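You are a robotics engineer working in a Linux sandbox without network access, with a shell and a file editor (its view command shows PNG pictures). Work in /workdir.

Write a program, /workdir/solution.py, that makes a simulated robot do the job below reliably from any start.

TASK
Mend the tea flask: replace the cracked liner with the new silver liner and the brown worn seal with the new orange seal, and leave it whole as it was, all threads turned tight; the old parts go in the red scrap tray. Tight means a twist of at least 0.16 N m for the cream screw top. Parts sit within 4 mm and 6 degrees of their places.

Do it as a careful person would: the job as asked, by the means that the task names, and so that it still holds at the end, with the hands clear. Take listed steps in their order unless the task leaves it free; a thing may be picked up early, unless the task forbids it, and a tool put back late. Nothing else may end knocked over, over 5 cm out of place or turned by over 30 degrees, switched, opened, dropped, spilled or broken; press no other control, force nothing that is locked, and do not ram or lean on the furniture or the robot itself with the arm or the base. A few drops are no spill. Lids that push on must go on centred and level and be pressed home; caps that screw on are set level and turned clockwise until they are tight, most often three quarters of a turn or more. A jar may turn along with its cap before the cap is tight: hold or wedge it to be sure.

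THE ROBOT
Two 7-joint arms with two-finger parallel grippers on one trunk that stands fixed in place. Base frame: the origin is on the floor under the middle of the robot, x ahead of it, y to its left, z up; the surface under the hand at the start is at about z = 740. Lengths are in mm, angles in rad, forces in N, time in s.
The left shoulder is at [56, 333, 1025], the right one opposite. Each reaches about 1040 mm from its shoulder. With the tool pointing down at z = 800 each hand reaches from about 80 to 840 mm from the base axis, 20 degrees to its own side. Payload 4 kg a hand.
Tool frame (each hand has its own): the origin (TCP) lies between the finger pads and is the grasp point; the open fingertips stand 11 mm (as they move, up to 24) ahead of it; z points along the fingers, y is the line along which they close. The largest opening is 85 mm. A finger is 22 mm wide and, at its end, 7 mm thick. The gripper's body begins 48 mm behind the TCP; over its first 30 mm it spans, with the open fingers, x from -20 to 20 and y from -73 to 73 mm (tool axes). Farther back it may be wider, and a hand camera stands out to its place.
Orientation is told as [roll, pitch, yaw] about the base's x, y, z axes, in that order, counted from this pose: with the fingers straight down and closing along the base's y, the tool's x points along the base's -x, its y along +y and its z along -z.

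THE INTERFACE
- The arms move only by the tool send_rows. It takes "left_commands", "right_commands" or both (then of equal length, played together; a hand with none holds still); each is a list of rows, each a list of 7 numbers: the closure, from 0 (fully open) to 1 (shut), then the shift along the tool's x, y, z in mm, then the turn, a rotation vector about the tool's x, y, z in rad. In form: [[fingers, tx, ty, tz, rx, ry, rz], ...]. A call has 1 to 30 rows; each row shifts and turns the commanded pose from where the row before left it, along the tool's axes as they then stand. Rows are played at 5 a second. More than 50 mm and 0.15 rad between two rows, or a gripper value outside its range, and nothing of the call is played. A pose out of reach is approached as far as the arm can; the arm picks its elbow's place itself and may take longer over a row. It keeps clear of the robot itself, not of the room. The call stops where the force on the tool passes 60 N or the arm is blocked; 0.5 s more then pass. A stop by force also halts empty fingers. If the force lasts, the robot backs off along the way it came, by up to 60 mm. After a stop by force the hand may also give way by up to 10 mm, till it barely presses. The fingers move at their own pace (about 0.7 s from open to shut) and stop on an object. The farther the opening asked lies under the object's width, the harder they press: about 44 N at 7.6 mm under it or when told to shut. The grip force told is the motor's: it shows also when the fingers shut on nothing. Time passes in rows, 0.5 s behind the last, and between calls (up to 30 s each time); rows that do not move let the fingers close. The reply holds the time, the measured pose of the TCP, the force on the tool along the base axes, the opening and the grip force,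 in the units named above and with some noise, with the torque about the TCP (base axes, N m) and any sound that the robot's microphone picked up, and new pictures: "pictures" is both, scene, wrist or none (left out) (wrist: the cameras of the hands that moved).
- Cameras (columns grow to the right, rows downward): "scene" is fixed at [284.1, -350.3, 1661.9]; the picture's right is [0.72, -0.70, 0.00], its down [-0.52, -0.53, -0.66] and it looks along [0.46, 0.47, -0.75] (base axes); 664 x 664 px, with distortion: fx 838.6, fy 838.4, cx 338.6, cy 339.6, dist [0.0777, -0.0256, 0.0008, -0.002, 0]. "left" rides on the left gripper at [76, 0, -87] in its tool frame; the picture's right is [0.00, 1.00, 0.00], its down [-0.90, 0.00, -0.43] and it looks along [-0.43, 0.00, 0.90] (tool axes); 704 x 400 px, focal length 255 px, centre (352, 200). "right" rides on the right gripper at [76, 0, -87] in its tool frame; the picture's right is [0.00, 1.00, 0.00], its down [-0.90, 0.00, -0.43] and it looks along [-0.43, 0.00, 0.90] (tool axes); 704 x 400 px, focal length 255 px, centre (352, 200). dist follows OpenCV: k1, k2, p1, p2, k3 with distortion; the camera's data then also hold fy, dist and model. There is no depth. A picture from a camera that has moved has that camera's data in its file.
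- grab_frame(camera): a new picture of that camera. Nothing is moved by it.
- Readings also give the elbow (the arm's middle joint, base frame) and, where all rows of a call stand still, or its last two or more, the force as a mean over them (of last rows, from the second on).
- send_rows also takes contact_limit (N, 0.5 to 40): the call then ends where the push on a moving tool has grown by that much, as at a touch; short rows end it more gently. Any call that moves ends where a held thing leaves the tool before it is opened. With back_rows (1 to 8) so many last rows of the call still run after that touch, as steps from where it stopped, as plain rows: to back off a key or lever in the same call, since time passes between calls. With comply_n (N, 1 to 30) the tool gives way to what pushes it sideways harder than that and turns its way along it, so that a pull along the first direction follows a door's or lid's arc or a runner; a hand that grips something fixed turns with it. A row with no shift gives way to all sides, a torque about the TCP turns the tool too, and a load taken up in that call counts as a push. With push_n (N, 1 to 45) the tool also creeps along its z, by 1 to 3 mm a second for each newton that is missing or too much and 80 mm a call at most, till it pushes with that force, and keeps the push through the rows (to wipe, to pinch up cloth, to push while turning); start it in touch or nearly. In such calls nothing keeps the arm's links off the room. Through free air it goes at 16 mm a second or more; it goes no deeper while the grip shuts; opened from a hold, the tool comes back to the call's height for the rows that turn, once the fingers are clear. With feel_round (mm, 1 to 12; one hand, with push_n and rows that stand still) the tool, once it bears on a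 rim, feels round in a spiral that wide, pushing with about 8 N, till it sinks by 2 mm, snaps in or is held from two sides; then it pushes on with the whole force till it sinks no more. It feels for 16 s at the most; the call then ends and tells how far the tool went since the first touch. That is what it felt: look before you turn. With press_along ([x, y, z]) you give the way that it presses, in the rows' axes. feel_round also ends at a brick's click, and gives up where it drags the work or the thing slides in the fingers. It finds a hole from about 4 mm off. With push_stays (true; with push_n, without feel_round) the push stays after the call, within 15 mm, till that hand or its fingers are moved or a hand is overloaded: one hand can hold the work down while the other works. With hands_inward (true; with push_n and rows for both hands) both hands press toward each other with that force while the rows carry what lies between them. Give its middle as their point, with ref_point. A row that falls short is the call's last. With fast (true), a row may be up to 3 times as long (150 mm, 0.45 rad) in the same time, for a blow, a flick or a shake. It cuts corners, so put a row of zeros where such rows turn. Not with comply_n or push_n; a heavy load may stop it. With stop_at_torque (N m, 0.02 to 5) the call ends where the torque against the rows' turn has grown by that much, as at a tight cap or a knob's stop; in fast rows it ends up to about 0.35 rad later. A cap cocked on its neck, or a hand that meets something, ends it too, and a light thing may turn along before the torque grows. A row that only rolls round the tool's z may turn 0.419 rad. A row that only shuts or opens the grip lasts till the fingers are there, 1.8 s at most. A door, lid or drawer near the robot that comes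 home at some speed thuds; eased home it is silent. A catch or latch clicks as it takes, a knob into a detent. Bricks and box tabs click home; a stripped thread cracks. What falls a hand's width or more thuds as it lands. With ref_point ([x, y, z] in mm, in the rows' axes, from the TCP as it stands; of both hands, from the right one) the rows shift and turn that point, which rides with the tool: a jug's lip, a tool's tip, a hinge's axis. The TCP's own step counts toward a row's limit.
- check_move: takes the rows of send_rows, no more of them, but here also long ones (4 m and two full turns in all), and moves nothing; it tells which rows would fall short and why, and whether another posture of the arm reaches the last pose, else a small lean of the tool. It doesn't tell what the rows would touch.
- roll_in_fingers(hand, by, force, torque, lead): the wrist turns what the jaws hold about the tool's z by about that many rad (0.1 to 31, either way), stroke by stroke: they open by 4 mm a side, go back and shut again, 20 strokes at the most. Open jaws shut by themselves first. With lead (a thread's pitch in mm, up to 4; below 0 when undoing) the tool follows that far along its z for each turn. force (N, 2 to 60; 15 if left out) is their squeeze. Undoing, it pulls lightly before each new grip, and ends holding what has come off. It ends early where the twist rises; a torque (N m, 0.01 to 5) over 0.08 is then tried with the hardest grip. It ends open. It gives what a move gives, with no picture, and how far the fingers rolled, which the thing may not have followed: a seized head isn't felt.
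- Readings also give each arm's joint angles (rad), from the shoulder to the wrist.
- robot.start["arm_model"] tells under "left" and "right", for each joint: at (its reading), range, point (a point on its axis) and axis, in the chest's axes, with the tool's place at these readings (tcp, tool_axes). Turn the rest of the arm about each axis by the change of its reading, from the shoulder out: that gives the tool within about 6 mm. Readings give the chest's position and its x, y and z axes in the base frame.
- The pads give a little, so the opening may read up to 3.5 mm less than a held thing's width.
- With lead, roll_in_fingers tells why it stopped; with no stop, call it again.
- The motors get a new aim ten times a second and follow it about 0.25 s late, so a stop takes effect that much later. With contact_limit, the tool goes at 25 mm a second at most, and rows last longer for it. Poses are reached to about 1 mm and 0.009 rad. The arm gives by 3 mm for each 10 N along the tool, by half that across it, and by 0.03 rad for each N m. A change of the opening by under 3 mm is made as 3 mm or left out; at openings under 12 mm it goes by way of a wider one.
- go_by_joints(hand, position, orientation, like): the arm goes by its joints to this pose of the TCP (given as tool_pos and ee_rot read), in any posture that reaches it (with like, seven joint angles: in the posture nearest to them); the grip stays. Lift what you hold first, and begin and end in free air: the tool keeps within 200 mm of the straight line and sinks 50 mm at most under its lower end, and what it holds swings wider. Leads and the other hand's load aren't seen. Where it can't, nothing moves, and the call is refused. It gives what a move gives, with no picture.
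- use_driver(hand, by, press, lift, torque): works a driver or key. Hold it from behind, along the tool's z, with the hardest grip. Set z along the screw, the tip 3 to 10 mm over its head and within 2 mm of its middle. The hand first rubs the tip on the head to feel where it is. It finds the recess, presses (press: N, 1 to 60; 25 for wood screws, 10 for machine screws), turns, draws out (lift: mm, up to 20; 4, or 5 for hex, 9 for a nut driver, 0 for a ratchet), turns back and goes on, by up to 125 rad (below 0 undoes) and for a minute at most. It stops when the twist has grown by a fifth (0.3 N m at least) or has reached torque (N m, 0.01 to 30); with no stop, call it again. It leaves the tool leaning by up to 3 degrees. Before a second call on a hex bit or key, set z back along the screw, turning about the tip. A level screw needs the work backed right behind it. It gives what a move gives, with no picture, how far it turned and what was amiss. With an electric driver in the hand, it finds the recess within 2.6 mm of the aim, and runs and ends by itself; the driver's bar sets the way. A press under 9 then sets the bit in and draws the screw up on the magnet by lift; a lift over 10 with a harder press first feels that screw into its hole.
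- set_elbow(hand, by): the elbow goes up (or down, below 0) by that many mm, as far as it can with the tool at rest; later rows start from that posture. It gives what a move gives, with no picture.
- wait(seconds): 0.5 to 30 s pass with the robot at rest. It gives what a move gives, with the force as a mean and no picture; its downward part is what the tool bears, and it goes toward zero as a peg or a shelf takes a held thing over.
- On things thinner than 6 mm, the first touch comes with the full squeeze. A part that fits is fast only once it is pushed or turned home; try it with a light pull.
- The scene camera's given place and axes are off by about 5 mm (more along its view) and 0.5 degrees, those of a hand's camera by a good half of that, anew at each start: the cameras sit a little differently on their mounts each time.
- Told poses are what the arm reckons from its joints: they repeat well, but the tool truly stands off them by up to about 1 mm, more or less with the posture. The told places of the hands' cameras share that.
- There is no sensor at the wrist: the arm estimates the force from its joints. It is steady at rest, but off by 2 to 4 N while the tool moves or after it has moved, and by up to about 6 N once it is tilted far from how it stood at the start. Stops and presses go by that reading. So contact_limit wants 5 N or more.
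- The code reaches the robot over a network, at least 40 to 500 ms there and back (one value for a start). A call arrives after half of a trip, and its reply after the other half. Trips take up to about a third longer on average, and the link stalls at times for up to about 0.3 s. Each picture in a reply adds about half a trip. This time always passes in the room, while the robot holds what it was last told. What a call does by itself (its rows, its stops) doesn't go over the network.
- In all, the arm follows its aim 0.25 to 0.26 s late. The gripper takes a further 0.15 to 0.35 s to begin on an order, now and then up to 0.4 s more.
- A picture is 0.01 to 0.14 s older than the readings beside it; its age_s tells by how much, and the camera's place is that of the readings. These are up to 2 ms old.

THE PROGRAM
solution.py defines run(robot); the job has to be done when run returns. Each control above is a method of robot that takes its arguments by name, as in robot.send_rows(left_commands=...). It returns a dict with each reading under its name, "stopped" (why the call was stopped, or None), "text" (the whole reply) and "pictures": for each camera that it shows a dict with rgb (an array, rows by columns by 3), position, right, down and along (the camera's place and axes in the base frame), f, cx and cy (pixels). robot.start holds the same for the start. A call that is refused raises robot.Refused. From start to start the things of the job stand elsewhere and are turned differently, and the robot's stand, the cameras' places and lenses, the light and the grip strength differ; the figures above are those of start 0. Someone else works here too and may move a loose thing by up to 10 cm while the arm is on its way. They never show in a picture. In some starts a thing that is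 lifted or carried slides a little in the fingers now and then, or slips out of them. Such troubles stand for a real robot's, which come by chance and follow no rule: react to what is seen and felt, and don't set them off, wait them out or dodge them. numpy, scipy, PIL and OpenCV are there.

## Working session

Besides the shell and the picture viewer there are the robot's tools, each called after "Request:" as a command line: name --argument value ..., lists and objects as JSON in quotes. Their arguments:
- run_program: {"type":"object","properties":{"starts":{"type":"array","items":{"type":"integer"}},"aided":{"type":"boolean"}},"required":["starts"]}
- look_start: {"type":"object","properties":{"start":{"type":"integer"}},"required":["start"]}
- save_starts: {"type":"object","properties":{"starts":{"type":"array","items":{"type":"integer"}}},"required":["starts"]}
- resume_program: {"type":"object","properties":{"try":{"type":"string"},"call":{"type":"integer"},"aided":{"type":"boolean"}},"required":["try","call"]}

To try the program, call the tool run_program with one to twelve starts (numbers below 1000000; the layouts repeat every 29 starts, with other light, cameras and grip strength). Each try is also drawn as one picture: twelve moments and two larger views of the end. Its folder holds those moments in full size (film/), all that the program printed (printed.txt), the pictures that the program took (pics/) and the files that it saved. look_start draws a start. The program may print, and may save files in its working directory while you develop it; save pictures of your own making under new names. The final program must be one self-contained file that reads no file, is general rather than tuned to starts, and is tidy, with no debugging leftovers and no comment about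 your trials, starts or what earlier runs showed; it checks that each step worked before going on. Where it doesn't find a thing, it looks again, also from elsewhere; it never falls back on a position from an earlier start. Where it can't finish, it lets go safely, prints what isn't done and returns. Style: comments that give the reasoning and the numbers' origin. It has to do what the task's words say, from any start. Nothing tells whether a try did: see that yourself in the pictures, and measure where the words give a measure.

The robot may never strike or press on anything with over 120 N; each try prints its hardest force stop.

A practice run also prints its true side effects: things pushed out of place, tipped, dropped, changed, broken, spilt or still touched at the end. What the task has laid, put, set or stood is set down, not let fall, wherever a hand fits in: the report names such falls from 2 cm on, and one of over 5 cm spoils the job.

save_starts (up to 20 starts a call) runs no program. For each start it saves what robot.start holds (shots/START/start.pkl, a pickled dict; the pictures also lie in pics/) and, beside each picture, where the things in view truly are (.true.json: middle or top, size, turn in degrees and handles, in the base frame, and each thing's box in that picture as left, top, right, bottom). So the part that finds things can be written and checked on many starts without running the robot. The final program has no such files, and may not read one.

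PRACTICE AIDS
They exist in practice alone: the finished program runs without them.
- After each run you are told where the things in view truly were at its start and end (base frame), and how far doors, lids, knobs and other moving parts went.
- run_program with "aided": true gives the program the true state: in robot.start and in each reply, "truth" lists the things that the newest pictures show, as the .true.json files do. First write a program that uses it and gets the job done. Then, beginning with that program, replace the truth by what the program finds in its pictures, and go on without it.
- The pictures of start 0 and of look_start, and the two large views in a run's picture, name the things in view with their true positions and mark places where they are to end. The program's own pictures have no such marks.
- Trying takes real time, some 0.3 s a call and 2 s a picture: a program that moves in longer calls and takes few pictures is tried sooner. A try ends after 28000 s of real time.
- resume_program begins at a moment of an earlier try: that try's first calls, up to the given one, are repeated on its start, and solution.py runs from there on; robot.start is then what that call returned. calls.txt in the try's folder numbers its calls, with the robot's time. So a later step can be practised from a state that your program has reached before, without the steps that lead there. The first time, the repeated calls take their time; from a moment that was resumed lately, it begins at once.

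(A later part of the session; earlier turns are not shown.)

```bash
            hand, probes, discs = self.hand, self.probes(), self.obstacles()
        # The ground counts as high enough that a seal is cleared wherever it has been moved to.
        discs = np.vstack([discs, (0, 0, 1e4, BOARD + 6)])
        hand.lift_elbow()
        hand.go(*route(hand, goal, probes, discs, self.bench.inland, 0.0 if self.held else CRUISE))
        if self.held and self.hand.opening < self.held.grip.width / 2:
            raise Slipped("the jaws have shut")

    # -- seeing

    def look(self):
        cube = np.array(every(*[(-0.8, 0.8)] * 3)).T
        return self.hand.view(*self.hand.shoot()).without([ball[:3] + ball[3] * cube for ball in self.helper.balls])

    def sight_on_flask(self, part, view):
        """The best match for the part in or over its seat: its score, foot and axis."""
        # The body hides a liner up to its shoulder, and keeps it upright.
        shape = replace(part.shape, above=112.0) if part.shape.mirror else part.shape
        feet = self.flask.foot + part.seat * UP + np.array(every(*[np.arange(-8, 9, 2)] * 2, np.arange(0, 43, 2))).T
        scores = scan([view.blurred(0.8)], shape, feet, UP) * painted(part, [view], feet, UP)
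        foot, axis = settle([view], shape, feet[scores.argmax()], UP, (2, 2, 2), 0.003 if shape.mirror else 0.05)
        return rate([view], shape, foot, axis) * painted(part, [view], foot[None], axis)[0], foot, axis

    def accept(self, part, sighting, views, share=1.0):
        """Note the part's pose if the sighting is good enough."""
        quality, foot, axis = sighting
        note(f"   {part.name} {quality:.2f} at {foot} {axis}")
        if quality < share * sure(part):
            return False
        part.foot, part.axis = foot, axis
        if part is self.flask and self.helper.opening > 30:
            part.handle = find_handle(views, part.shape, foot, np.radians(np.arange(-180.0, 180, 2)))[0]
        return True

    def on_flask(self, part):
        return part in self.stack or part is not self.flask and apart(part.middle, self.flask.foot) < 25

    def confirm(self, part, view):
        """Measure the part from close by. Someone may have moved it by up to 100 mm."""
        if not self.on_flask(part):
            axes = [UP] if part.upright else [heading(bearing(part.axis) + a) for a in (-0.2, 0, 0.2)]
            return self.accept(part, self.bench.sight(part, [view], part.middle, 130, axes), [view])
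        loose = [] if part in self.stack else [part]
        self.bench.things = [thing for thing in self.bench.things if thing not in loose]
        found = self.confirm(self.flask, view)
        self.bench.things += loose
        return found and self.accept(part, self.sight_on_flask(part, view), [view])

    def pick_out(self, part, views, centre, reach):
        """Find the part in pictures from afar, whichever way it lies."""
        best = self.bench.sight(part, views, centre, reach, [UP], self.ruled_out)
        if best[0] < sure(part) and part.lying_grip:
            lying = self.bench.sight(part, views, centre, reach, LYING, self.ruled_out)
            best = max(best, lying, key=lambda sighting: sighting[0])
        return self.accept(part, best, views, share=0.9)

    def search(self, part, near):
        """Find a part that is not where it was: first near there, then all over the table."""
        part.foot = None
        self.hand.jaws(85)
        face = self.hand.outward(near)
        over = SHOULDER["left"] + np.clip(apart(near, SHOULDER["left"]), 350, 620) * heading(face)
        self.travel(Pose(over, face, 0.2).at_height(CRUISE + 20))
        view = self.look()
        if part is not self.flask and apart(near, self.flask.foot) < 70:
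            if self.accept(part, self.sight_on_flask(part, view), [view]):
                return
        if self.pick_out(part, [view], near, 220):
            return
        for survey in (SURVEY, SECOND_SURVEY):
            views = []
            for pose in survey:
                self.travel(pose)
                views.append(self.look())
            if self.pick_out(part, views, self.bench.board.centre, 650):
                return
        raise Trouble(f"the {part.name} is nowhere to be seen")

    # -- taking

    def best_grasp(self, part, grip, goal):
        """The grasp that is easiest to take and that lets the part be stood at the goal."""
        offsets, tilts = every(FACES if part.upright else [0.0], grip.tilts)
        grasps = grip.poses(part, self.hand.outward(part.middle) + offsets, tilts)
        costs = np.zeros(len(tilts))
        if goal:
            for i in range(len(tilts)):
                poses, _ = Hold.of(part, grip, grasps.p[i], grasps[i].axes).options(self.hand, goal)
                costs[i] = effort(self.hand, poses, 60).min()
        below = self.flask if self.on_flask(part) else part
        self.bench.things.remove(below)
        discs = self.obstacles(part)
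        self.bench.things.append(below)
        return grasps[easiest(self.hand, grasps, costs, self.probes(grip.opening), discs)]

    def reach(self, part, grip=None, goal=None):
        """Bring the open jaws around the part. Returns the grip that suits it as it lies."""
        for _ in range(6):
            if part in self.stack:
                part.foot, part.axis = self.flask.foot + part.seat * UP, UP
            way = (grip or part.grip) if part.upright else part.lying_grip
            grasp = self.best_grasp(part, way, goal and goal())
            self.hand.jaws(way.opening)
            # From 35 mm over the part the camera sees all of it between the fingers.
            hover = part.discs[:, 3].max() + 35 + finger_length(way.opening)
            self.travel(grasp.at_height(hover))
            expected = part.middle
            if not self.confirm(part, self.look()):
                self.ruled_out.append(expected)
                self.search(self.flask if part in self.stack else part, expected)
            elif norm(part.middle - expected) < 15:
                grasp = way.poses(part, np.array([grasp.face]), np.array([grasp.tilt]))[0]
                self.hand.go(grasp.at_height(hover - 20))
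                if not self.hand.feel(grasp) or self.hand.p[2] < grasp.p[2] + 3:
                    self.ruled_out.clear()
                    return way
                self.hand.go(grasp.at_height(hover))
        raise Trouble(f"the hand can't get around the {part.name}")

    def grasp(self, part, grip):
        """Shut the jaws, and count the part as held if they read its width."""
        self.hand.jaws(grip.shut)
        note(f"   width {self.hand.opening}")
        if abs(self.hand.opening - grip.width) > 5:
            self.hand.jaws(grip.opening)
            return False
        # The jaws have pushed the part to their middle and set it square to them.
        sideways = self.hand.axes[:, 1]
        part.axis = part.axis - (part.axis @ sideways) * sideways
        part.axis = part.axis / norm(part.axis)
        part.foot = part.foot - ((part.foot - self.hand.p) @ sideways + grip.aside) * sideways
        self.held = Hold.of(part, grip, self.hand.p, self.hand.axes)
        part.foot = None
        if part in self.stack:
            self.stack.remove(part)
            self.restack()
            self.bench.things.append(part)
        return True

    def take(self, part, grip, goal):
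        for _ in range(3):
            if self.grasp(part, self.reach(part, grip, goal)):
                return
        raise Trouble(f"the jaws don't close on the {part.name}")

    # -- putting

    def measure_hold(self, view):
        """See how the part sits in the fingers now: it may have slid along them or swung."""
        held, p, axes = self.held, self.hand.p, self.hand.axes
        shape = held.part.shape

        def pose_of(x):
            turn = axes @ Rotation.from_rotvec([x[4], x[3], 0]).as_matrix()
            return p + axes @ x[:3] + turn @ held.foot, turn @ held.axis

        dx, dz = every(np.arange(-12.0, 13, 1.5), np.arange(-6.0, 19, 1.5))
        shifts, guesses = np.c_[dx, 0 * dx, dz], []
        for swing in np.arange(-0.36, 0.37, 0.03):
            edges = shape.edges(*pose_of(np.array([0, 0, 0, swing, 0])), view.eye)
            # Among equal matches, the one nearest to the way that it was taken counts.
            scores = score(*view.agreement(*edges, shifts @ axes.T)) - 0.003 * np.hypot(dx, dz) - 0.15 * abs(swing)
            guesses.append((scores.max(), [*shifts[scores.argmax()], swing, 0]))
        x = fit([view], shape.edges, pose_of, max(guesses)[1], (2, 0.5, 2, 0.03, 0.02 if held.grip.aside else 0.003))
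        foot, axis = pose_of(x)
        quality = rate([view], shape, foot, axis)
        note(f"   in hand {quality:.2f} {x[:3]} {np.degrees(x[3:])}")
        if quality > 0.7 * sure(held.part):
            self.held = replace(held, foot=(foot - p) @ axes, axis=axis @ axes)

    def carry(self, goal):
        """Bring the held part upright over the best of the goal's places. Returns that place and
        the pose that stands the part on it."""
        for _ in range(3):
            wanted = goal()
            poses, index = self.held.options(self.hand, wanted)
            costs = (wanted.costs + np.zeros(len(wanted.places)))[index]
            seating = apart(wanted.places[0], self.flask.foot) < 25 if self.flask.foot is not None else False
            best = easiest(self.hand, poses, costs, self.probes(self.held.grip.opening),
                           self.obstacles(self.flask if seating else None))
            place = wanted.places[index[best]]
            self.travel(poses[best])
            view = self.look()
            self.measure_hold(view)
            pose = self.held.standing(place, np.array([poses.face[best]]))[0]
            return place, pose
        raise Trouble("the place keeps changing")

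    def release(self, place):
        """Open the jaws and lift them clear of the part, which stands on place."""
        part, grip = self.held.part, self.held.grip
        part.foot, part.axis = place, UP
        if part.handle is not None:
            part.handle = wrap(self.hand.pose.face + self.held.handle)
        self.held = None
        self.hand.jaws(grip.opening)
        self.hand.go(self.hand.pose.at_height(place[2] + part.shape.height + 35 + finger_length(grip.opening)), step=20)

    def put(self, goal, proud=0.0):
        """Set the held part down till the hand feels it land, which it may do proud too high."""
        for _ in range(3):
            place, pose = self.carry(goal)
            above = pose.at_height(max(self.hand.p[2], pose.p[2] + 10))
            self.hand.go(above, step=10)
            note(f"   aim error {self.hand.p - above.p}")
            landed = self.hand.feel(pose.moved(-16 * UP))
            note(f"   landed {landed} {self.hand.p - pose.p}")
            if self.hand.p[2] > pose.p[2] + proud + 4 and self.on_flask_place(place):
                # It has caught on a rim: let the hand feel round for the way in.
                self.hand.send([REST] * 3, push_n=8, feel_round=4)
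                note(f"   felt round {self.hand.p - pose.p} {self.hand.reading['stopped']}")
            if landed and self.hand.p[2] < pose.p[2] + proud + (4 if self.on_flask_place(place) else 12):
                return self.release(place)
            self.hand.go(above, step=10)
        raise Trouble(f"the {self.held.part.name} doesn't come to rest")

    def on_flask_place(self, place):
        return self.flask.foot is not None and apart(place, self.flask.foot) < 25

    def move(self, part, goal, grip=None, proud=0.0):
        """Take the part and put it at the goal. True if it got there, False if it slipped or had
        to be stood up first: then it has been found again, for another go."""
        try:
            upright = part in self.stack or part.upright
            if not self.held:
                self.take(part, grip, goal if upright else self.parking(part))
            self.hand.rise(20, step=7)
            self.put(goal if upright else self.parking(part), proud if upright else 0.0)
            return upright
        except Slipped:
            print(f"the {part.name} has slipped out of the fingers")
            self.held = None
            self.search(part, self.hand.p)
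            return False
E
cat > src/s6_job.py <<'E'


# ---------------------------------------------------------------- the job

def note(text):
    print(text)


def liner(name):
    return Part(name, LINER, Grip(131.6, 42, 68), Grip(92, 75.6, 85, tilts=(0.0, -0.25, -0.5)), seat=6.0)


# A squeeze across a rubber ring makes it oval, which only matters while it goes onto the neck.
# Then it is taken by its wall, with the inner finger just short of the liner's rim.
ACROSS_SEAL = Grip(1.5, 47, 66, shut=45)
BY_WALL = Grip(7.0, 13.6, 24, aside=18.3, tilts=(0.0,))
# The screw top is turned about the tool's own axis.
TO_TURN = Grip(51.5, 66, 85, tilts=(0.0,))
HELPER_TILT = 1.22                   # 20 degrees from level keeps its wrist off the table
HELPER_WAITS = Pose(np.array([420.0, -330.0, 1080.0]), math.pi / 2, HELPER_TILT)


def holding(foot, handle):
    """The right hand's pose at the handle's upright bar, between its two bends."""
    return Pose(foot + 87 * heading(handle) + 66 * UP, handle + math.pi, HELPER_TILT + 0 * handle)


class Job(Handling):
    def __init__(self, robot):
        self.old_liner, self.new_liner = liner("cracked liner"), liner("new liner")
        self.old_seal = Part("worn seal", SEAL, ACROSS_SEAL, seat=156.0, colour=is_brown)
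        self.new_seal = Part("new seal", SEAL, ACROSS_SEAL, seat=156.0, colour=is_orange)
        self.collar = Part("collar", COLLAR, Grip(17.8, 55, 80), seat=125.0)
        self.top = Part("screw top", TOP, Grip(51.5, 66, 85), seat=112.0)
        self.cup = Part("cup", CUP, Grip(17.5, 58, 85), seat=175.0, colour=is_teal)
        # The flask is carried by the neck of its screw top.
        flask = Part("flask", BODY, Grip(163.5, 66, 85, tilts=(0.0, 0.1, 0.2, 0.3, 0.4, 0.5)))
        super().__init__(robot, flask, [self.old_liner, self.collar, self.old_seal, self.top, self.cup])
        self.home = self.workplace = self.mouth = None
        self.reserved = np.zeros((0, 4))

    # -- places

    def survey(self):
        """Clear the right hand out of the way, calibrate the left camera and map the table."""
        start = self.hand.robot.start["pictures"]["left"], self.hand.p, self.hand.axes, self.hand.opening
        self.helper.go(Pose(np.array([380.0, -360.0, 1130.0]), self.helper.face))
        self.helper.unwind(HELPER_WAITS, ready_for=holding(np.array([420.0, 80.0, TABLE]), -math.pi / 2))
        self.hand.jaws(85)
        self.hand.unwind(SURVEY[0])
        shots = [start]
        for survey in (SURVEY, SECOND_SURVEY):
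            for pose in survey:
                self.hand.go(pose, step=48)
                shots.append(self.hand.shoot())
            self.hand.mount = np.median([find_mount(*shot[:3]) for shot in shots], axis=0)
            views = [self.hand.view(*shot) for shot in shots]
            board, tray = find_board(views), find_tray(views)
            if board and tray:
                break
        else:
            raise Trouble("the board and the scrap tray are not both to be seen")
        self.bench = Bench(views, board, tray)
        for part in (self.flask, self.new_seal, self.new_liner):
            self.bench.things.append(part)
            self.pick_out(part, views, board.centre, 650)
        for part in self.bench.things:
            if part.foot is None:
                self.search(part, board.centre)

    def choose_workplace(self):
        """A level spot where the left hand can lift a liner straight out of the flask and the
        right one reaches the handle, away from the table's edge."""
        spots = self.bench.places(self.flask, self.bench.board.at(-200, 0), 400, 15)
        spots = spots[(self.bench.flat(spots) > 60) & (self.room(spots, None) > 110)]
        index, handles = every(np.arange(len(spots)), (-1.57, -1.4, -1.25))
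        spots = spots[index]
        poses = holding(spots, handles)
        upright = Pose(spots, self.hand.outward(spots), 0 * handles)
        arm = poses.p[:, None] - np.array([[0], [150], [300]]) * poses.axes[:, None, :, 2]
        costs = (effort(self.hand, upright.moved(170 * UP), 170) + 6 * self.helper.strain(poses)
                 + np.abs(apart(spots, SHOULDER["left"]) - 460) / 80 + np.abs(spots[:, 1] - 80) / 150
                 + np.maximum(200 - self.bench.inland(spots), 0) / 50 + 2 * (handles + 1.57)
                 + np.maximum(self.bench.tray.inset(arm).max(1) + 110, 0) / 30)
        best = easiest(self.helper, poses, costs - effort(self.helper, poses, 0), gripper_balls(50), self.bench.discs(), 0)
        self.workplace = Goal(spots[best][None], handle=handles[best])
        balls = gripper_balls(50)
        self.reserved = np.vstack([(*spots[best][:2], 60, 0), self.flask.discs,
                                   np.c_[(poses.p[best] + balls[:, :3] @ poses[best].axes.T)[:, :2], balls[:, 3], 0 * balls[:, 3]]])
        note(f"   workplace {spots[best]} {handles[best]}")

    def room(self, points, part):
        """The distance from each point to the nearest thing or reserved place."""
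        discs = np.vstack([self.reserved] + [thing.discs for thing in self.bench.others(part)])
        nearest = (apart(points[:, None], discs) - discs[:, 2]).min(1)
        return np.minimum(nearest, -self.bench.tray.inset(points))

    def parking(self, part, near=None):
        """The goal of standing the part on any free and level spot, the nearer the better."""
        near = part.middle if near is None else near

        def goal():
            spots = self.bench.places(part, self.bench.board.at(-100, 100), 400, 25)
            room = self.room(spots, part) - part.shape.radius
            fit_ones = (self.bench.flat(spots) > part.shape.radius + 10) & (room > 30)
            costs = (apart(spots, near) / 200 + np.maximum(75 - room, 0) / 20
                     + np.maximum(160 - self.bench.inland(spots), 0) / 40)
            return Goal(spots[fit_ones], costs[fit_ones])
        return goal

    def in_tray(self, part):
        """The goal of standing the part in the scrap tray. The liner is the harder one to reach
        far with, so the seal leaves it the nearest corner."""
        def goal():
            tray = self.bench.tray
            spots = self.bench.on_ground(np.array([tray.at(u, v) for u, v in zip(*every(range(-54, 55, 9), (-18, 0, 18)))]))
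            costs = apart(spots, SHOULDER["left"])
            if part is self.old_seal:
                other, gap = spots[costs.argmin()], 85
            else:
                other, gap = self.old_seal.middle, 72
            return Goal(spots, (costs - costs.min()) / 100 + np.maximum(gap - apart(spots, other), 0) / 3)
        return goal

    def in_flask(self, part):
        """The goal of seating the part. The collar and the seal go round the liner's neck, which
        may stand up to 3 mm off the flask's axis."""
        def goal():
            centre = self.mouth if part in (self.collar, self.new_seal) else self.flask.foot
            return Goal(np.array([[*centre[:2], self.flask.foot[2] + part.seat]]))
        return goal

    # -- steps

    def bring(self, part, goal, done=lambda: True, **options):
        """Move the part till a look shows that it stands as it should."""
        for _ in range(6):
            if self.move(part, goal, **options):
                self.view = self.look()
                if not self.confirm(part, self.view):
                    self.search(part, part.middle)
                elif done():
                    return
        raise Trouble(f"the {part.name} didn't stay where it was put")

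    def park(self, part, near):
        self.bring(part, self.parking(part, near))

    def scrap(self, part):
        self.bring(part, self.in_tray(part), lambda: self.bench.tray.inset(part.middle) > 0)

    def seated(self, part, proud=0.0):
        """Whether the part was seen in its seat, with a millimetre and a degree to spare."""
        off = part.middle - self.flask.foot - (part.seat + part.shape.height / 2) * UP
        note(f"   off {off} lean {math.degrees(math.acos(part.axis[2])):.1f}")
        return norm(off[:2]) < 3.5 and -3 < off[2] < proud + 3 and part.axis[2] > math.cos(math.radians(5))

    def seat(self, part, grip=None, proud=0.0):
        self.bring(part, self.in_flask(part), lambda: self.seated(part, proud), grip=grip, proud=proud)
        self.bench.things.remove(part)
        self.stack.append(part)
        self.restack()
        if part in (self.new_liner, self.collar):
            rim = replace(LINER, above=150.0)
            self.mouth = settle([self.view], rim, self.new_liner.foot, UP, (2, 2, 0.3), 0.001)[0]
            note(f"   mouth {self.mouth - self.flask.foot}")

    def take_cup_off(self):
        self.park(self.cup, self.flask.foot)

    def carry_flask(self, goal):
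        def there():
            return apart(self.flask.foot, goal.places[0]) < 12 and abs(wrap(self.flask.handle - goal.handle)) < 0.15
        self.bring(self.flask, lambda: goal, there)

    def hold_handle(self):
        pose = holding(self.flask.foot, self.flask.handle)
        self.helper.jaws(50)
        self.travel(pose.moved(-75 * pose.axes[:, 2]), self.helper)
        if self.helper.feel(pose):
            raise Trouble("the right hand met something on its way to the handle")
        self.helper.jaws(0)
        if abs(self.helper.opening - 2 * HANDLE_RADIUS) > 4:
            raise Trouble("the right hand missed the handle")

    def let_handle_go(self):
        self.helper.jaws(50)
        pose = self.helper.pose
        self.helper.go(pose.moved(-75 * pose.axes[:, 2]), step=15)
        self.travel(HELPER_WAITS, self.helper)

    def unscrew(self):
        self.reach(self.top, TO_TURN)
        start = self.hand.p
        # The thread has two turns with a pitch of 4 mm.
        stopped = self.hand.roll(-15.0, force=30, lead=-4)
        note(f"   {stopped} | {self.hand.reading['text'][-300:]} {self.hand.p - start} {self.hand.opening}")
        self.top.foot = self.top.foot + (self.hand.p - start) * UP
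        self.grasp(self.top, TO_TURN)

    def screw_tight(self):
        self.reach(self.top, TO_TURN)
        start = self.hand.p
        stopped = self.hand.roll(16.0, force=30, torque=0.3, lead=4)
        note(f"   {stopped} {self.hand.p - start} {self.hand.opening}")
        self.hand.jaws(0)
        face = self.hand.pose.face
        stopped = self.hand.send([[0, 0, 0, 0, 0, 0.02]] * 30, stop_at_torque=0.5)
        note(f"   {stopped} {self.hand.pose.face - face} {self.hand.reading['left_ft_torque']}")
        self.hand.jaws(85)
        self.hand.rise(75)
        self.confirm(self.top, self.look())
        self.seated(self.top)

    def press_seal(self):
        self.hand.jaws(34)
        pose = Pose(self.new_seal.foot + (SEAL.height + finger_length(34)) * UP, self.hand.pose.face)
        self.hand.go(pose.moved(8 * UP))
        self.hand.feel(pose.moved(-10 * UP), limit=15)
        note(f"   pressed {self.hand.p - pose.p}")
        self.hand.rise(40)

    def run(self):
        self.survey()
        self.choose_workplace()
        while not self.new_liner.upright:
            self.move(self.new_liner, None)
        self.take_cup_off()
        self.home = Goal(self.flask.foot[None], handle=self.flask.handle)
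        self.carry_flask(self.workplace)
        self.hold_handle()
        self.unscrew()
        beside = self.flask.foot + (0, 200, 0)
        self.park(self.top, beside)
        self.scrap(self.old_seal)
        self.park(self.collar, beside)
        self.scrap(self.old_liner)
        self.seat(self.new_liner)
        self.seat(self.collar)
        self.seat(self.new_seal, BY_WALL, proud=3.0)
        self.press_seal()
        self.seat(self.top, proud=8.0)
        self.screw_tight()
        self.let_handle_go()
        self.carry_flask(self.home)
        self.seat(self.cup)
        print("done")


def run(robot):
    np.set_printoptions(precision=1, suppress=True)
    Job(robot).run()
E
python3 dev/build.py dev/rec.py; python3 -c "import sys; sys.path.insert(0,'dev'); import sol"; python3 -m pyflakes dev/sol.py 2>&1 | head; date
```

```text
python3.13: No module named pyflakes
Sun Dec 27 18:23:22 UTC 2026
```

```bash
cd /workdir; ls; wc -l src/*.py dev/*.py; cat src/s1_head.py src/s2_vision.py
```

```text
dev
pics
runs
shots
solution.py
src
start0
    88 src/s1_head.py
   319 src/s2_vision.py
   236 src/s3_hand.py
   249 src/s4_world.py
   322 src/s5_skills.py
   252 src/s6_job.py
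    91 dev/base.py
     8 dev/build.py
    32 dev/cal0.py
    53 dev/cal1.py
    58 dev/kin.py
    29 dev/layouts.py
    36 dev/lg.py
    16 dev/mont.py
    20 dev/ortho.py
    30 dev/ov.py
    31 dev/rec.py
    18 dev/side.py
  1466 dev/sol.py
    13 dev/t_survey.py
  3367 total
"""Mend the tea flask: new liner and seal in, old ones into the scrap tray.

Lengths are in mm, angles in rad, forces in N, all in the base frame unless said otherwise.
"""
import copy
import math
from dataclasses import dataclass, replace
from functools import cached_property

import cv2
import numpy as np
from scipy.ndimage import maximum_filter1d
from scipy.spatial.transform import Rotation

UP = np.array([0.0, 0.0, 1.0])
DOWN = np.diag([-1.0, 1.0, -1.0])    # tool axes at roll = pitch = yaw = 0
TABLE = 740.0                        # given with the task
BOARD = TABLE + 9.0                  # the grey board that the job is laid out on
TRAY_FLOOR, TRAY_RIM = 4.0, 30.0     # over the tray's underside


def norm(v):
    return float(np.linalg.norm(v))


def heading(angle):
    return np.stack([np.cos(angle), np.sin(angle), np.zeros_like(angle)], axis=-1)


def bearing(v):
    return np.arctan2(v[..., 1], v[..., 0])


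def wrap(angle):
    return (angle + math.pi) % math.tau - math.pi


def apart(a, b):
    """Distance as seen from above."""
    return np.linalg.norm(a[..., :2] - b[..., :2], axis=-1)


def every(*lists):
    """All combinations of the lists' entries, as one flat array for each list."""
    return [a.ravel() for a in np.meshgrid(*lists, indexing="ij")]


def grid(centre, reach, step):
    """A level square of points around centre, as rows by columns by 3."""
    line = step * np.arange(-(reach // step), reach // step + 1)
    return centre + np.dstack([*np.meshgrid(line, line, indexing="ij"), np.zeros((len(line),) * 2)])


class Trouble(Exception):
    """A step did not work out."""


class Slipped(Trouble):
    """The held thing has left the fingers."""


@dataclass(frozen=True)
class Pose:
    """A tool pose with level jaws, or an array of them. face is the bearing of the camera's side
    of the hand, and tilt leans the fingers from straight down toward that side."""
    p: np.ndarray
    face: float
    tilt: float = 0.0

    @property
    def axes(self):
        return tool_axes(self.face, self.tilt)

    def __getitem__(self, index):
        return Pose(self.p[index], self.face[index], self.tilt[index])

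    def moved(self, shift):
        return replace(self, p=self.p + shift)

    def at_height(self, z):
        return self.moved((z - self.p[..., 2:]) * UP)


def tool_axes(face, tilt):
    """The tool's x, y and z as columns; face and tilt may be arrays."""
    cf, sf, ct, st = np.broadcast_arrays(np.cos(face), np.sin(face), np.cos(tilt), np.sin(tilt))
    rows = [[cf * ct, sf, cf * st], [sf * ct, -cf, sf * st], [st, 0 * st, -ct]]
    return np.moveaxis(np.array(rows), (0, 1), (-2, -1))


# ---------------------------------------------------------------- shapes

@dataclass(frozen=True)
class Shape:
    """A turned thing: outlines as (radius, height) corners from the foot up, and bore rims."""
    outlines: list
    bores: list
    mirror: bool = False
    above: float = -1.0              # edges below this height are not looked for

    @cached_property
    def height(self):
        return max(outline[-1][1] for outline in self.outlines)

    @cached_property
    def radius(self):
        return max(r for outline in self.outlines for r, _ in outline)

    def plus(self, other, at):
        """This shape with another one on the same axis, its foot at the given height."""
        *outlines, bores = ([(r, h + at) for r, h in corners] for corners in (*other.outlines, other.bores))
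        return Shape(self.outlines + outlines, self.bores + bores)

    def radius_at(self, h):
        return np.max([np.interp(h, *np.transpose(o)[::-1], left=0, right=0) for o in self.outlines], axis=0)

    def rest(self, axis):
        """The height of its middle over the ground that it rests on with this axis."""
        return max(r * norm(axis[:2]) + (self.height / 2 - h) * axis[2]
                   for outline in self.outlines for r, h in [(0, 0), *outline])

    def slices(self, foot, axis):
        """Centres and radii of cross sections, close enough together to stand for the solid."""
        h = np.linspace(0, self.height, math.ceil(self.height / 14) + 1)
        radii = np.max([self.radius_at(h + d) for d in (-4, 0, 4)], axis=0)
        return foot + np.outer(h, axis), np.where(radii > 0, radii, self.radius)

    def rings(self, foot, axis, grow=0.0):
        """Ten points round each cross section."""
        centres, radii = self.slices(foot, axis)
        a = np.linspace(0, math.tau, 10, endpoint=False)
        circle = np.c_[np.cos(a), np.sin(a)] @ np.linalg.svd([axis])[2][1:]
        return centres[:, None] + (radii + grow)[:, None, None] * circle

    def hides(self, points, eye):
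        """Which points the shape hides from eye, all in the shape's own frame."""
        rays = (eye - points) / np.linalg.norm(eye - points, axis=1, keepdims=True)
        march = points[:, None] + rays[:, None] * np.geomspace(1.5, 200, 18)[:, None]
        return (np.hypot(march[..., 0], march[..., 1]) < self.radius_at(march[..., 2]) - 0.4).any(axis=1)

    def edges(self, foot, axis, eye, spacing=4.0):
        """Points and tangents of the creases and silhouettes that are seen from eye."""
        level = (eye - foot) @ axis
        out = eye - foot - level * axis + 1e-6
        away = norm(out)
        frame = np.array([out / away, np.cross(axis, out / away), axis])
        points, tangents = [], []
        for r, h in sum(self.outlines, self.bores):
            a = np.linspace(0, math.tau, max(12, int(math.tau * r / spacing)), endpoint=False)
            points.append(np.c_[r * np.cos(a), r * np.sin(a), np.full_like(a, h)])
            tangents.append(np.c_[-np.sin(a), np.cos(a), np.zeros_like(a)])
        for outline in self.outlines:
            for (r0, h0), (r1, h1) in zip(outline, outline[1:]):
                if h1 - h0 < 2 * spacing:
                    continue
                # The sight lines touch a cone where they touch its section at the eye's level.
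                touch = (r0 + (r1 - r0) * (level - h0) / (h1 - h0)) / away
                if abs(touch) >= 1:
                    continue
                angles = [math.acos(touch), -math.acos(touch)]
                if self.mirror and r0 == r1 and abs(axis[2]) < 0.3:
                    # A lying mirror shows the table at its sides, up to a sharp horizon.
                    angles += [bearing(frame @ UP) / 2 + side * math.pi / 4 for side in (-1, 1)]
                for a in angles:
                    line = segment(r0 * heading(a) + h0 * UP, r1 * heading(a) + h1 * UP, spacing)
                    points.append(line[0])
                    tangents.append(line[1])
        points, tangents = np.vstack(points), np.vstack(tangents)
        seen = ~self.hides(points, np.array([away, 0.0, level])) & (points[:, 2] > self.above)
        return foot + points[seen] @ frame, tangents[seen] @ frame


def segment(a, b, spacing):
    """Points and tangents between two ends."""
    a, b = np.array(a, float), np.array(b, float)
    t = np.linspace(0, 1, int(norm(b - a) / spacing) + 2)[1:-1, None]
    return a + t * (b - a), np.tile((b - a) / norm(b - a), (len(t), 1))


def joined(segments):
    return tuple(np.vstack(column) for column in zip(*segments))


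# The parts as measured in calibrated pictures.
BODY = Shape([[(47, 0), (47, 107)], [(45.4, 107), (45.4, 125)]], [(41, 125)])
LINER = Shape([[(37.8, 13), (37.8, 109.5), (21, 130.5), (21, 160)]], [(15.6, 160)], mirror=True)
COLLAR = Shape([[(44.8, 1.5), (27.5, 14.7), (27.5, 28)]], [(22, 28)])
SEAL = Shape([[(25.4, 0), (25.4, 14)]], [(15.1, 14)])
TOP = Shape([[(50.5, 0), (50.5, 18), (33, 38.5), (33, 63.4)], [(24, 63.4), (24, 85)],
             [(18.3, 85.5), (18.3, 97)]], [])
CUP = Shape([[(29, 0), (29, 43.2), (26.2, 46)]], [])
# The handle is a bent tube; its middle line as (distance from the flask's axis, height).
HANDLE, HANDLE_RADIUS = [(50, 98), (78, 98), (87, 89), (87, 30), (78, 21), (50, 21)], 7.0
HANDLE_ROOM = Shape([[(24, 0), (24, 105)]], [])


# ---------------------------------------------------------------- pictures

def finger_length(opening):
    """How far the fingertips stand ahead of the TCP: they swing forward as the jaws shut."""
    return float(np.interp(opening, [14, 41, 51, 58, 66, 85], [24, 22.6, 21, 19.5, 17.5, 11]))


def gripper_blocks(opening):
    """Convex blocks, in the tool frame, that hold what the hand's camera sees of its own hand."""
    half, tip = opening / 2, finger_length(opening)
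    blocks = [[(x, y, z) for x in (-30, 30) for y in (-45, 45) for z in (-60, -75)]]
    for s in (-1, 1):
        pad = (half - 1, tip + 1), (half + 9, tip + 1), (half - 1, tip - 40), (half + 19, tip - 40)
        links = (half, tip - 40), (half + 19, tip - 38), (half + 36, -52), (min(half, 10), -60)
        blocks.append([(x, s * y, z) for x in (-12, 12) for y, z in pad])
        blocks.append([(x, s * y, z) for x in (-20, 20) for y, z in links])
    return np.array(blocks, float)


class View:
    """A hand camera's picture, with the edge field that shapes are matched against."""

    def __init__(self, picture, mount):
        self.rgb = picture["rgb"]
        self.f, self.centre = picture["f"], np.array([picture["cx"], picture["cy"]]) - 0.5
        self.told_eye = np.array(picture["position"], float)
        self.told_axes = np.array([picture["right"], picture["down"], picture["along"]], float)
        self.remount(mount)
        self.open = np.pad(np.ones(np.array(self.rgb.shape[:2]) - 4, bool), 2)
        # The square root evens out the contrast of dark and bright parts.
        image = cv2.GaussianBlur(np.sqrt(self.rgb.astype(np.float32)), (0, 0), 0.7)
        gx = cv2.Scharr(image, cv2.CV_32F, 1, 0, scale=1 / 32)
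        gy = cv2.Scharr(image, cv2.CV_32F, 0, 1, scale=1 / 32)
        self.tensor = np.dstack([(gx * gx).sum(2), (gx * gy).sum(2), (gy * gy).sum(2)])
        xx, xy, yy = np.moveaxis(self.tensor, 2, 0)
        # Most of a picture is plain, so the median gradient is the grain.
        self.grain = 4 * float(np.median(xx + yy)) + 1e-3
        # Edge direction as a doubled angle, of length 1 on any clear edge and 0 on plain ground.
        field = np.dstack([xx - yy, 2 * xy]) / (xx + yy + 3 * self.grain)[..., None]
        self.field = cv2.GaussianBlur(field, (0, 0), 0.8)
        # Hue as log(red / green) and log(green / blue). The room is nearly grey, so the median
        # of these is the colour cast.
        logs = np.log(cv2.GaussianBlur(self.rgb.astype(np.float32), (0, 0), 1.0) + 3)
        hue = logs[..., :2] - logs[..., 1:]
        self.hue = hue - np.median(hue, axis=(0, 1))

    def remount(self, mount):
        """Correct the told camera pose by a shift and a turn in the camera's own axes."""
        self.eye = self.told_eye + mount[:3] @ self.told_axes
        self.axes = Rotation.from_rotvec(mount[3:]).as_matrix() @ self.told_axes

    def without(self, blocks):
        """This view with the given convex blocks of points masked out."""
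        mask = np.zeros(self.open.shape, np.uint8)
        for block in blocks:
            if ((block - self.eye) @ self.axes[2]).min() > 5:
                cv2.fillConvexPoly(mask, cv2.convexHull(self.project(block).round().astype(np.int32)), 1)
        view = copy.copy(self)
        view.open = self.open & (cv2.dilate(mask, np.ones((5, 5), np.uint8)) == 0)
        return view

    def blurred(self, pixels):
        """This view with wider edges, for a search in coarse steps."""
        view = copy.copy(self)
        view.field = cv2.GaussianBlur(self.field, (0, 0), pixels)
        return view

    def project(self, points):
        q = (points - self.eye) @ self.axes.T
        return self.centre + self.f * q[..., :2] / np.maximum(q[..., 2:], 1.0)

    def lookup(self, pixels):
        """Nearest pixel indices, and which of them are open to view."""
        column = np.clip(pixels[..., 0].round(), 0, self.open.shape[1] - 1).astype(int)
        row = np.clip(pixels[..., 1].round(), 0, self.open.shape[0] - 1).astype(int)
        return row, column, self.open[row, column]

    def hue_at(self, points):
        row, column, seen = self.lookup(self.project(points))
        return self.hue[row, column], seen

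    def normals(self, points, tangents):
        along = self.project(points + 0.5 * tangents) - self.project(points - 0.5 * tangents)
        along /= np.linalg.norm(along, axis=-1, keepdims=True) + 1e-9
        return np.stack([-along[..., 1], along[..., 0]], axis=-1)

    def agreement(self, points, tangents, shifts=np.zeros((1, 3))):
        """For each shift of the model's edges: the share of them that the picture's edges run
        along, and the share that is in view."""
        n = self.normals(points, tangents)
        doubled = np.c_[n[:, 0] ** 2 - n[:, 1] ** 2, 2 * n[:, 0] * n[:, 1]].astype(np.float32)
        row, column, seen = self.lookup(self.project(points + shifts[:, None]))
        match = np.einsum("spk,pk,sp->s", self.field[row, column], doubled, seen)
        return match / max(len(points), 1), seen.sum(1) / max(len(points), 1)

    def snap(self, points, tangents, reach):
        """Search along each model edge's normal for the real edge, to a fraction of a pixel."""
        pixels, n = self.project(points), self.normals(points, tangents)
        steps = np.arange(-math.ceil(reach) - 1, math.ceil(reach) + 1.01, 0.5)
        line = (pixels[:, None] + n[:, None] * steps[:, None]).astype(np.float32)
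        xx, xy, yy = np.moveaxis(cv2.remap(self.tensor, line[..., 0], line[..., 1], cv2.INTER_CUBIC), 2, 0)
        across = xx * n[:, :1] ** 2 + 2 * xy * n[:, :1] * n[:, 1:] + yy * n[:, 1:] ** 2
        before, here, after = across[:, :-2], across[:, 1:-1], across[:, 2:]
        peak = (here >= before) & (here > after) & (here > 0.75 * (xx + yy)[:, 1:-1])
        worth = peak * here / (np.abs(here) + 3 * self.grain) * np.exp(-0.5 * (steps[1:-1] / reach) ** 2)
        best = np.arange(len(points)), worth.argmax(1)
        bend = np.minimum(before[best] - 2 * here[best] + after[best], -1e-9)
        offset = steps[1:-1][best[1]] + np.clip(0.25 * (before[best] - after[best]) / bend, -0.5, 0.5)
        weight = worth[best] * (worth[best] > 0.15) * self.lookup(pixels)[2]
        return pixels + n * offset[:, None], n, weight


def score(match, seen):
    """The matching share of the edges in view. A thing that is mostly hidden can't score high."""
    return match / np.maximum(seen, 0.6)


def rate(views, shape, foot, axis):
    return float(score(*np.sum([view.agreement(*shape.edges(foot, axis, view.eye)) for view in views], axis=0))[0])


def scan(views, shape, feet, axis):
    """The score of the shape with its foot at each of the given places."""
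    patches = np.unique(feet[:, :2] // 130, axis=0, return_inverse=True)[1].ravel()
    sums = np.zeros((2, len(feet)))
    # The outline changes little within a patch, so one model serves the whole of it.
    for patch in range(patches.max() + 1):
        here = patches == patch
        middle = feet[here].mean(0)
        for view in views:
            sums[:, here] += view.agreement(*shape.edges(middle, axis, view.eye, shape.radius / 4), feet[here] - middle)
    return score(*sums)


def fit(views, edges, pose_of, start, spread, reaches=(4, 3, 2, 1.5, 1.2)):
    """Fit pose_of(parameters) = (foot, axis) so that edges(foot, axis, eye, spacing) lie on those
    in the views. spread says how far each parameter may be expected from its start value."""
    start, spread = np.array(start, float), np.array(spread, float)
    x = start.copy()
    for reach in reaches:
        foot, axis = pose_of(x)
        matches = []
        for view in views:
            points, tangents = edges(foot, axis, view.eye, 2.0)
            matches.append((view, points - foot, *view.snap(points, tangents, reach)))

        def misfit(y):
            foot_y, axis_y = pose_of(y)
            turn = np.cross(axis, axis_y)
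            errors = [((view.project(foot_y + p + np.cross(turn, p)) - found) * n).sum(1)
                      for view, p, found, n, _ in matches]
            return np.concatenate(errors)

        weight = np.concatenate([m[4] for m in matches])
        for _ in range(3):
            e = misfit(x)
            jacobian = np.array([(misfit(x + d) - e) / 0.01 for d in np.diag(0.01 * spread)]).T
            w = weight / (1 + (e / (0.4 * reach)) ** 2)
            step = np.linalg.solve(jacobian.T @ (jacobian * w[:, None]) + np.eye(len(x)),
                                   -jacobian.T @ (w * e) - (x - start) / spread)
            x = x + step * spread
    return x


def settle(views, shape, foot, axis, shift, lean):
    """Refine a pose whose place is good to shift (x, y, z) and whose axis is good to lean."""
    middle = foot + axis * shape.height / 2
    across = np.linalg.svd([axis])[2][1:]

    def pose_of(x):
        leant = (axis + x[3:] @ across) / norm(axis + x[3:] @ across)
        return middle + x[:3] - leant * shape.height / 2, leant

    return pose_of(fit(views, shape.edges, pose_of, np.zeros(5), [*shift, lean, lean]))


def find_mount(picture, tcp, axes):
    """How the camera truly sits, from where it sees the wide open fingertips. They are about as
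    far from it as the work is, so the small tilt that they can't tell hardly matters."""
    # The pad's back edge and tip, and the finger's rounded end and outer edge, in the tool frame.
    outline = [((-10.6, 42.6, -20), (-10.6, 42.6, 6)), ((-8, 42.6, 9.6), (7, 42.6, 9.6)),
               ((11, 43.5, 6.3), (11, 49, 6.3)), ((11, 49.1, -2), (11, 49.1, 5))]
    points, tangents = joined(segment(*np.array(ends) * (1, s, 1), 0.7) for ends in outline for s in (-1, 1))
    points, tangents = tcp + points @ axes.T, tangents @ axes.T
    view = View(picture, np.zeros(6))
    shifts = np.mgrid[-12:13, -12:13, -14:15].reshape(3, -1).T * (1, 1, 2)
    rough = shifts[view.agreement(points[::3], tangents[::3], -shifts @ view.axes)[0].argmax()]

    def pose_of(mount):
        view.remount(mount)
        return tcp, UP

    return fit([view], lambda *_: (points, tangents), pose_of, [*rough, 0, 0, 0],
               [4, 4, 8, 1e-4, 1e-4, 0.005], reaches=(3, 2, 1.5))


def find_handle(views, shape, foot, bearings):
    """The bearing at which a handle on the flask matches the pictures best, and its score."""
    scores = []
    for angle in bearings:
        corners = [r * heading(angle) + h * UP for r, h in HANDLE]
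        middle, tangents = joined(segment(a, b, 3.0) for a, b in zip(corners, corners[1:]))
        sums = np.zeros((2, 1))
        for view in views:
            aside = np.cross(tangents, foot + middle - view.eye)
            aside *= HANDLE_RADIUS / (np.linalg.norm(aside, axis=1, keepdims=True) + 1e-9)
            points = np.vstack([middle + aside, middle - aside])
            shown = ~shape.hides(points, view.eye - foot)
            sums += shown.mean() * np.array(view.agreement(foot + points[shown], np.vstack([tangents] * 2)[shown]))
        scores.append(score(*sums)[0])
    return bearings[np.argmax(scores)], max(scores)
```

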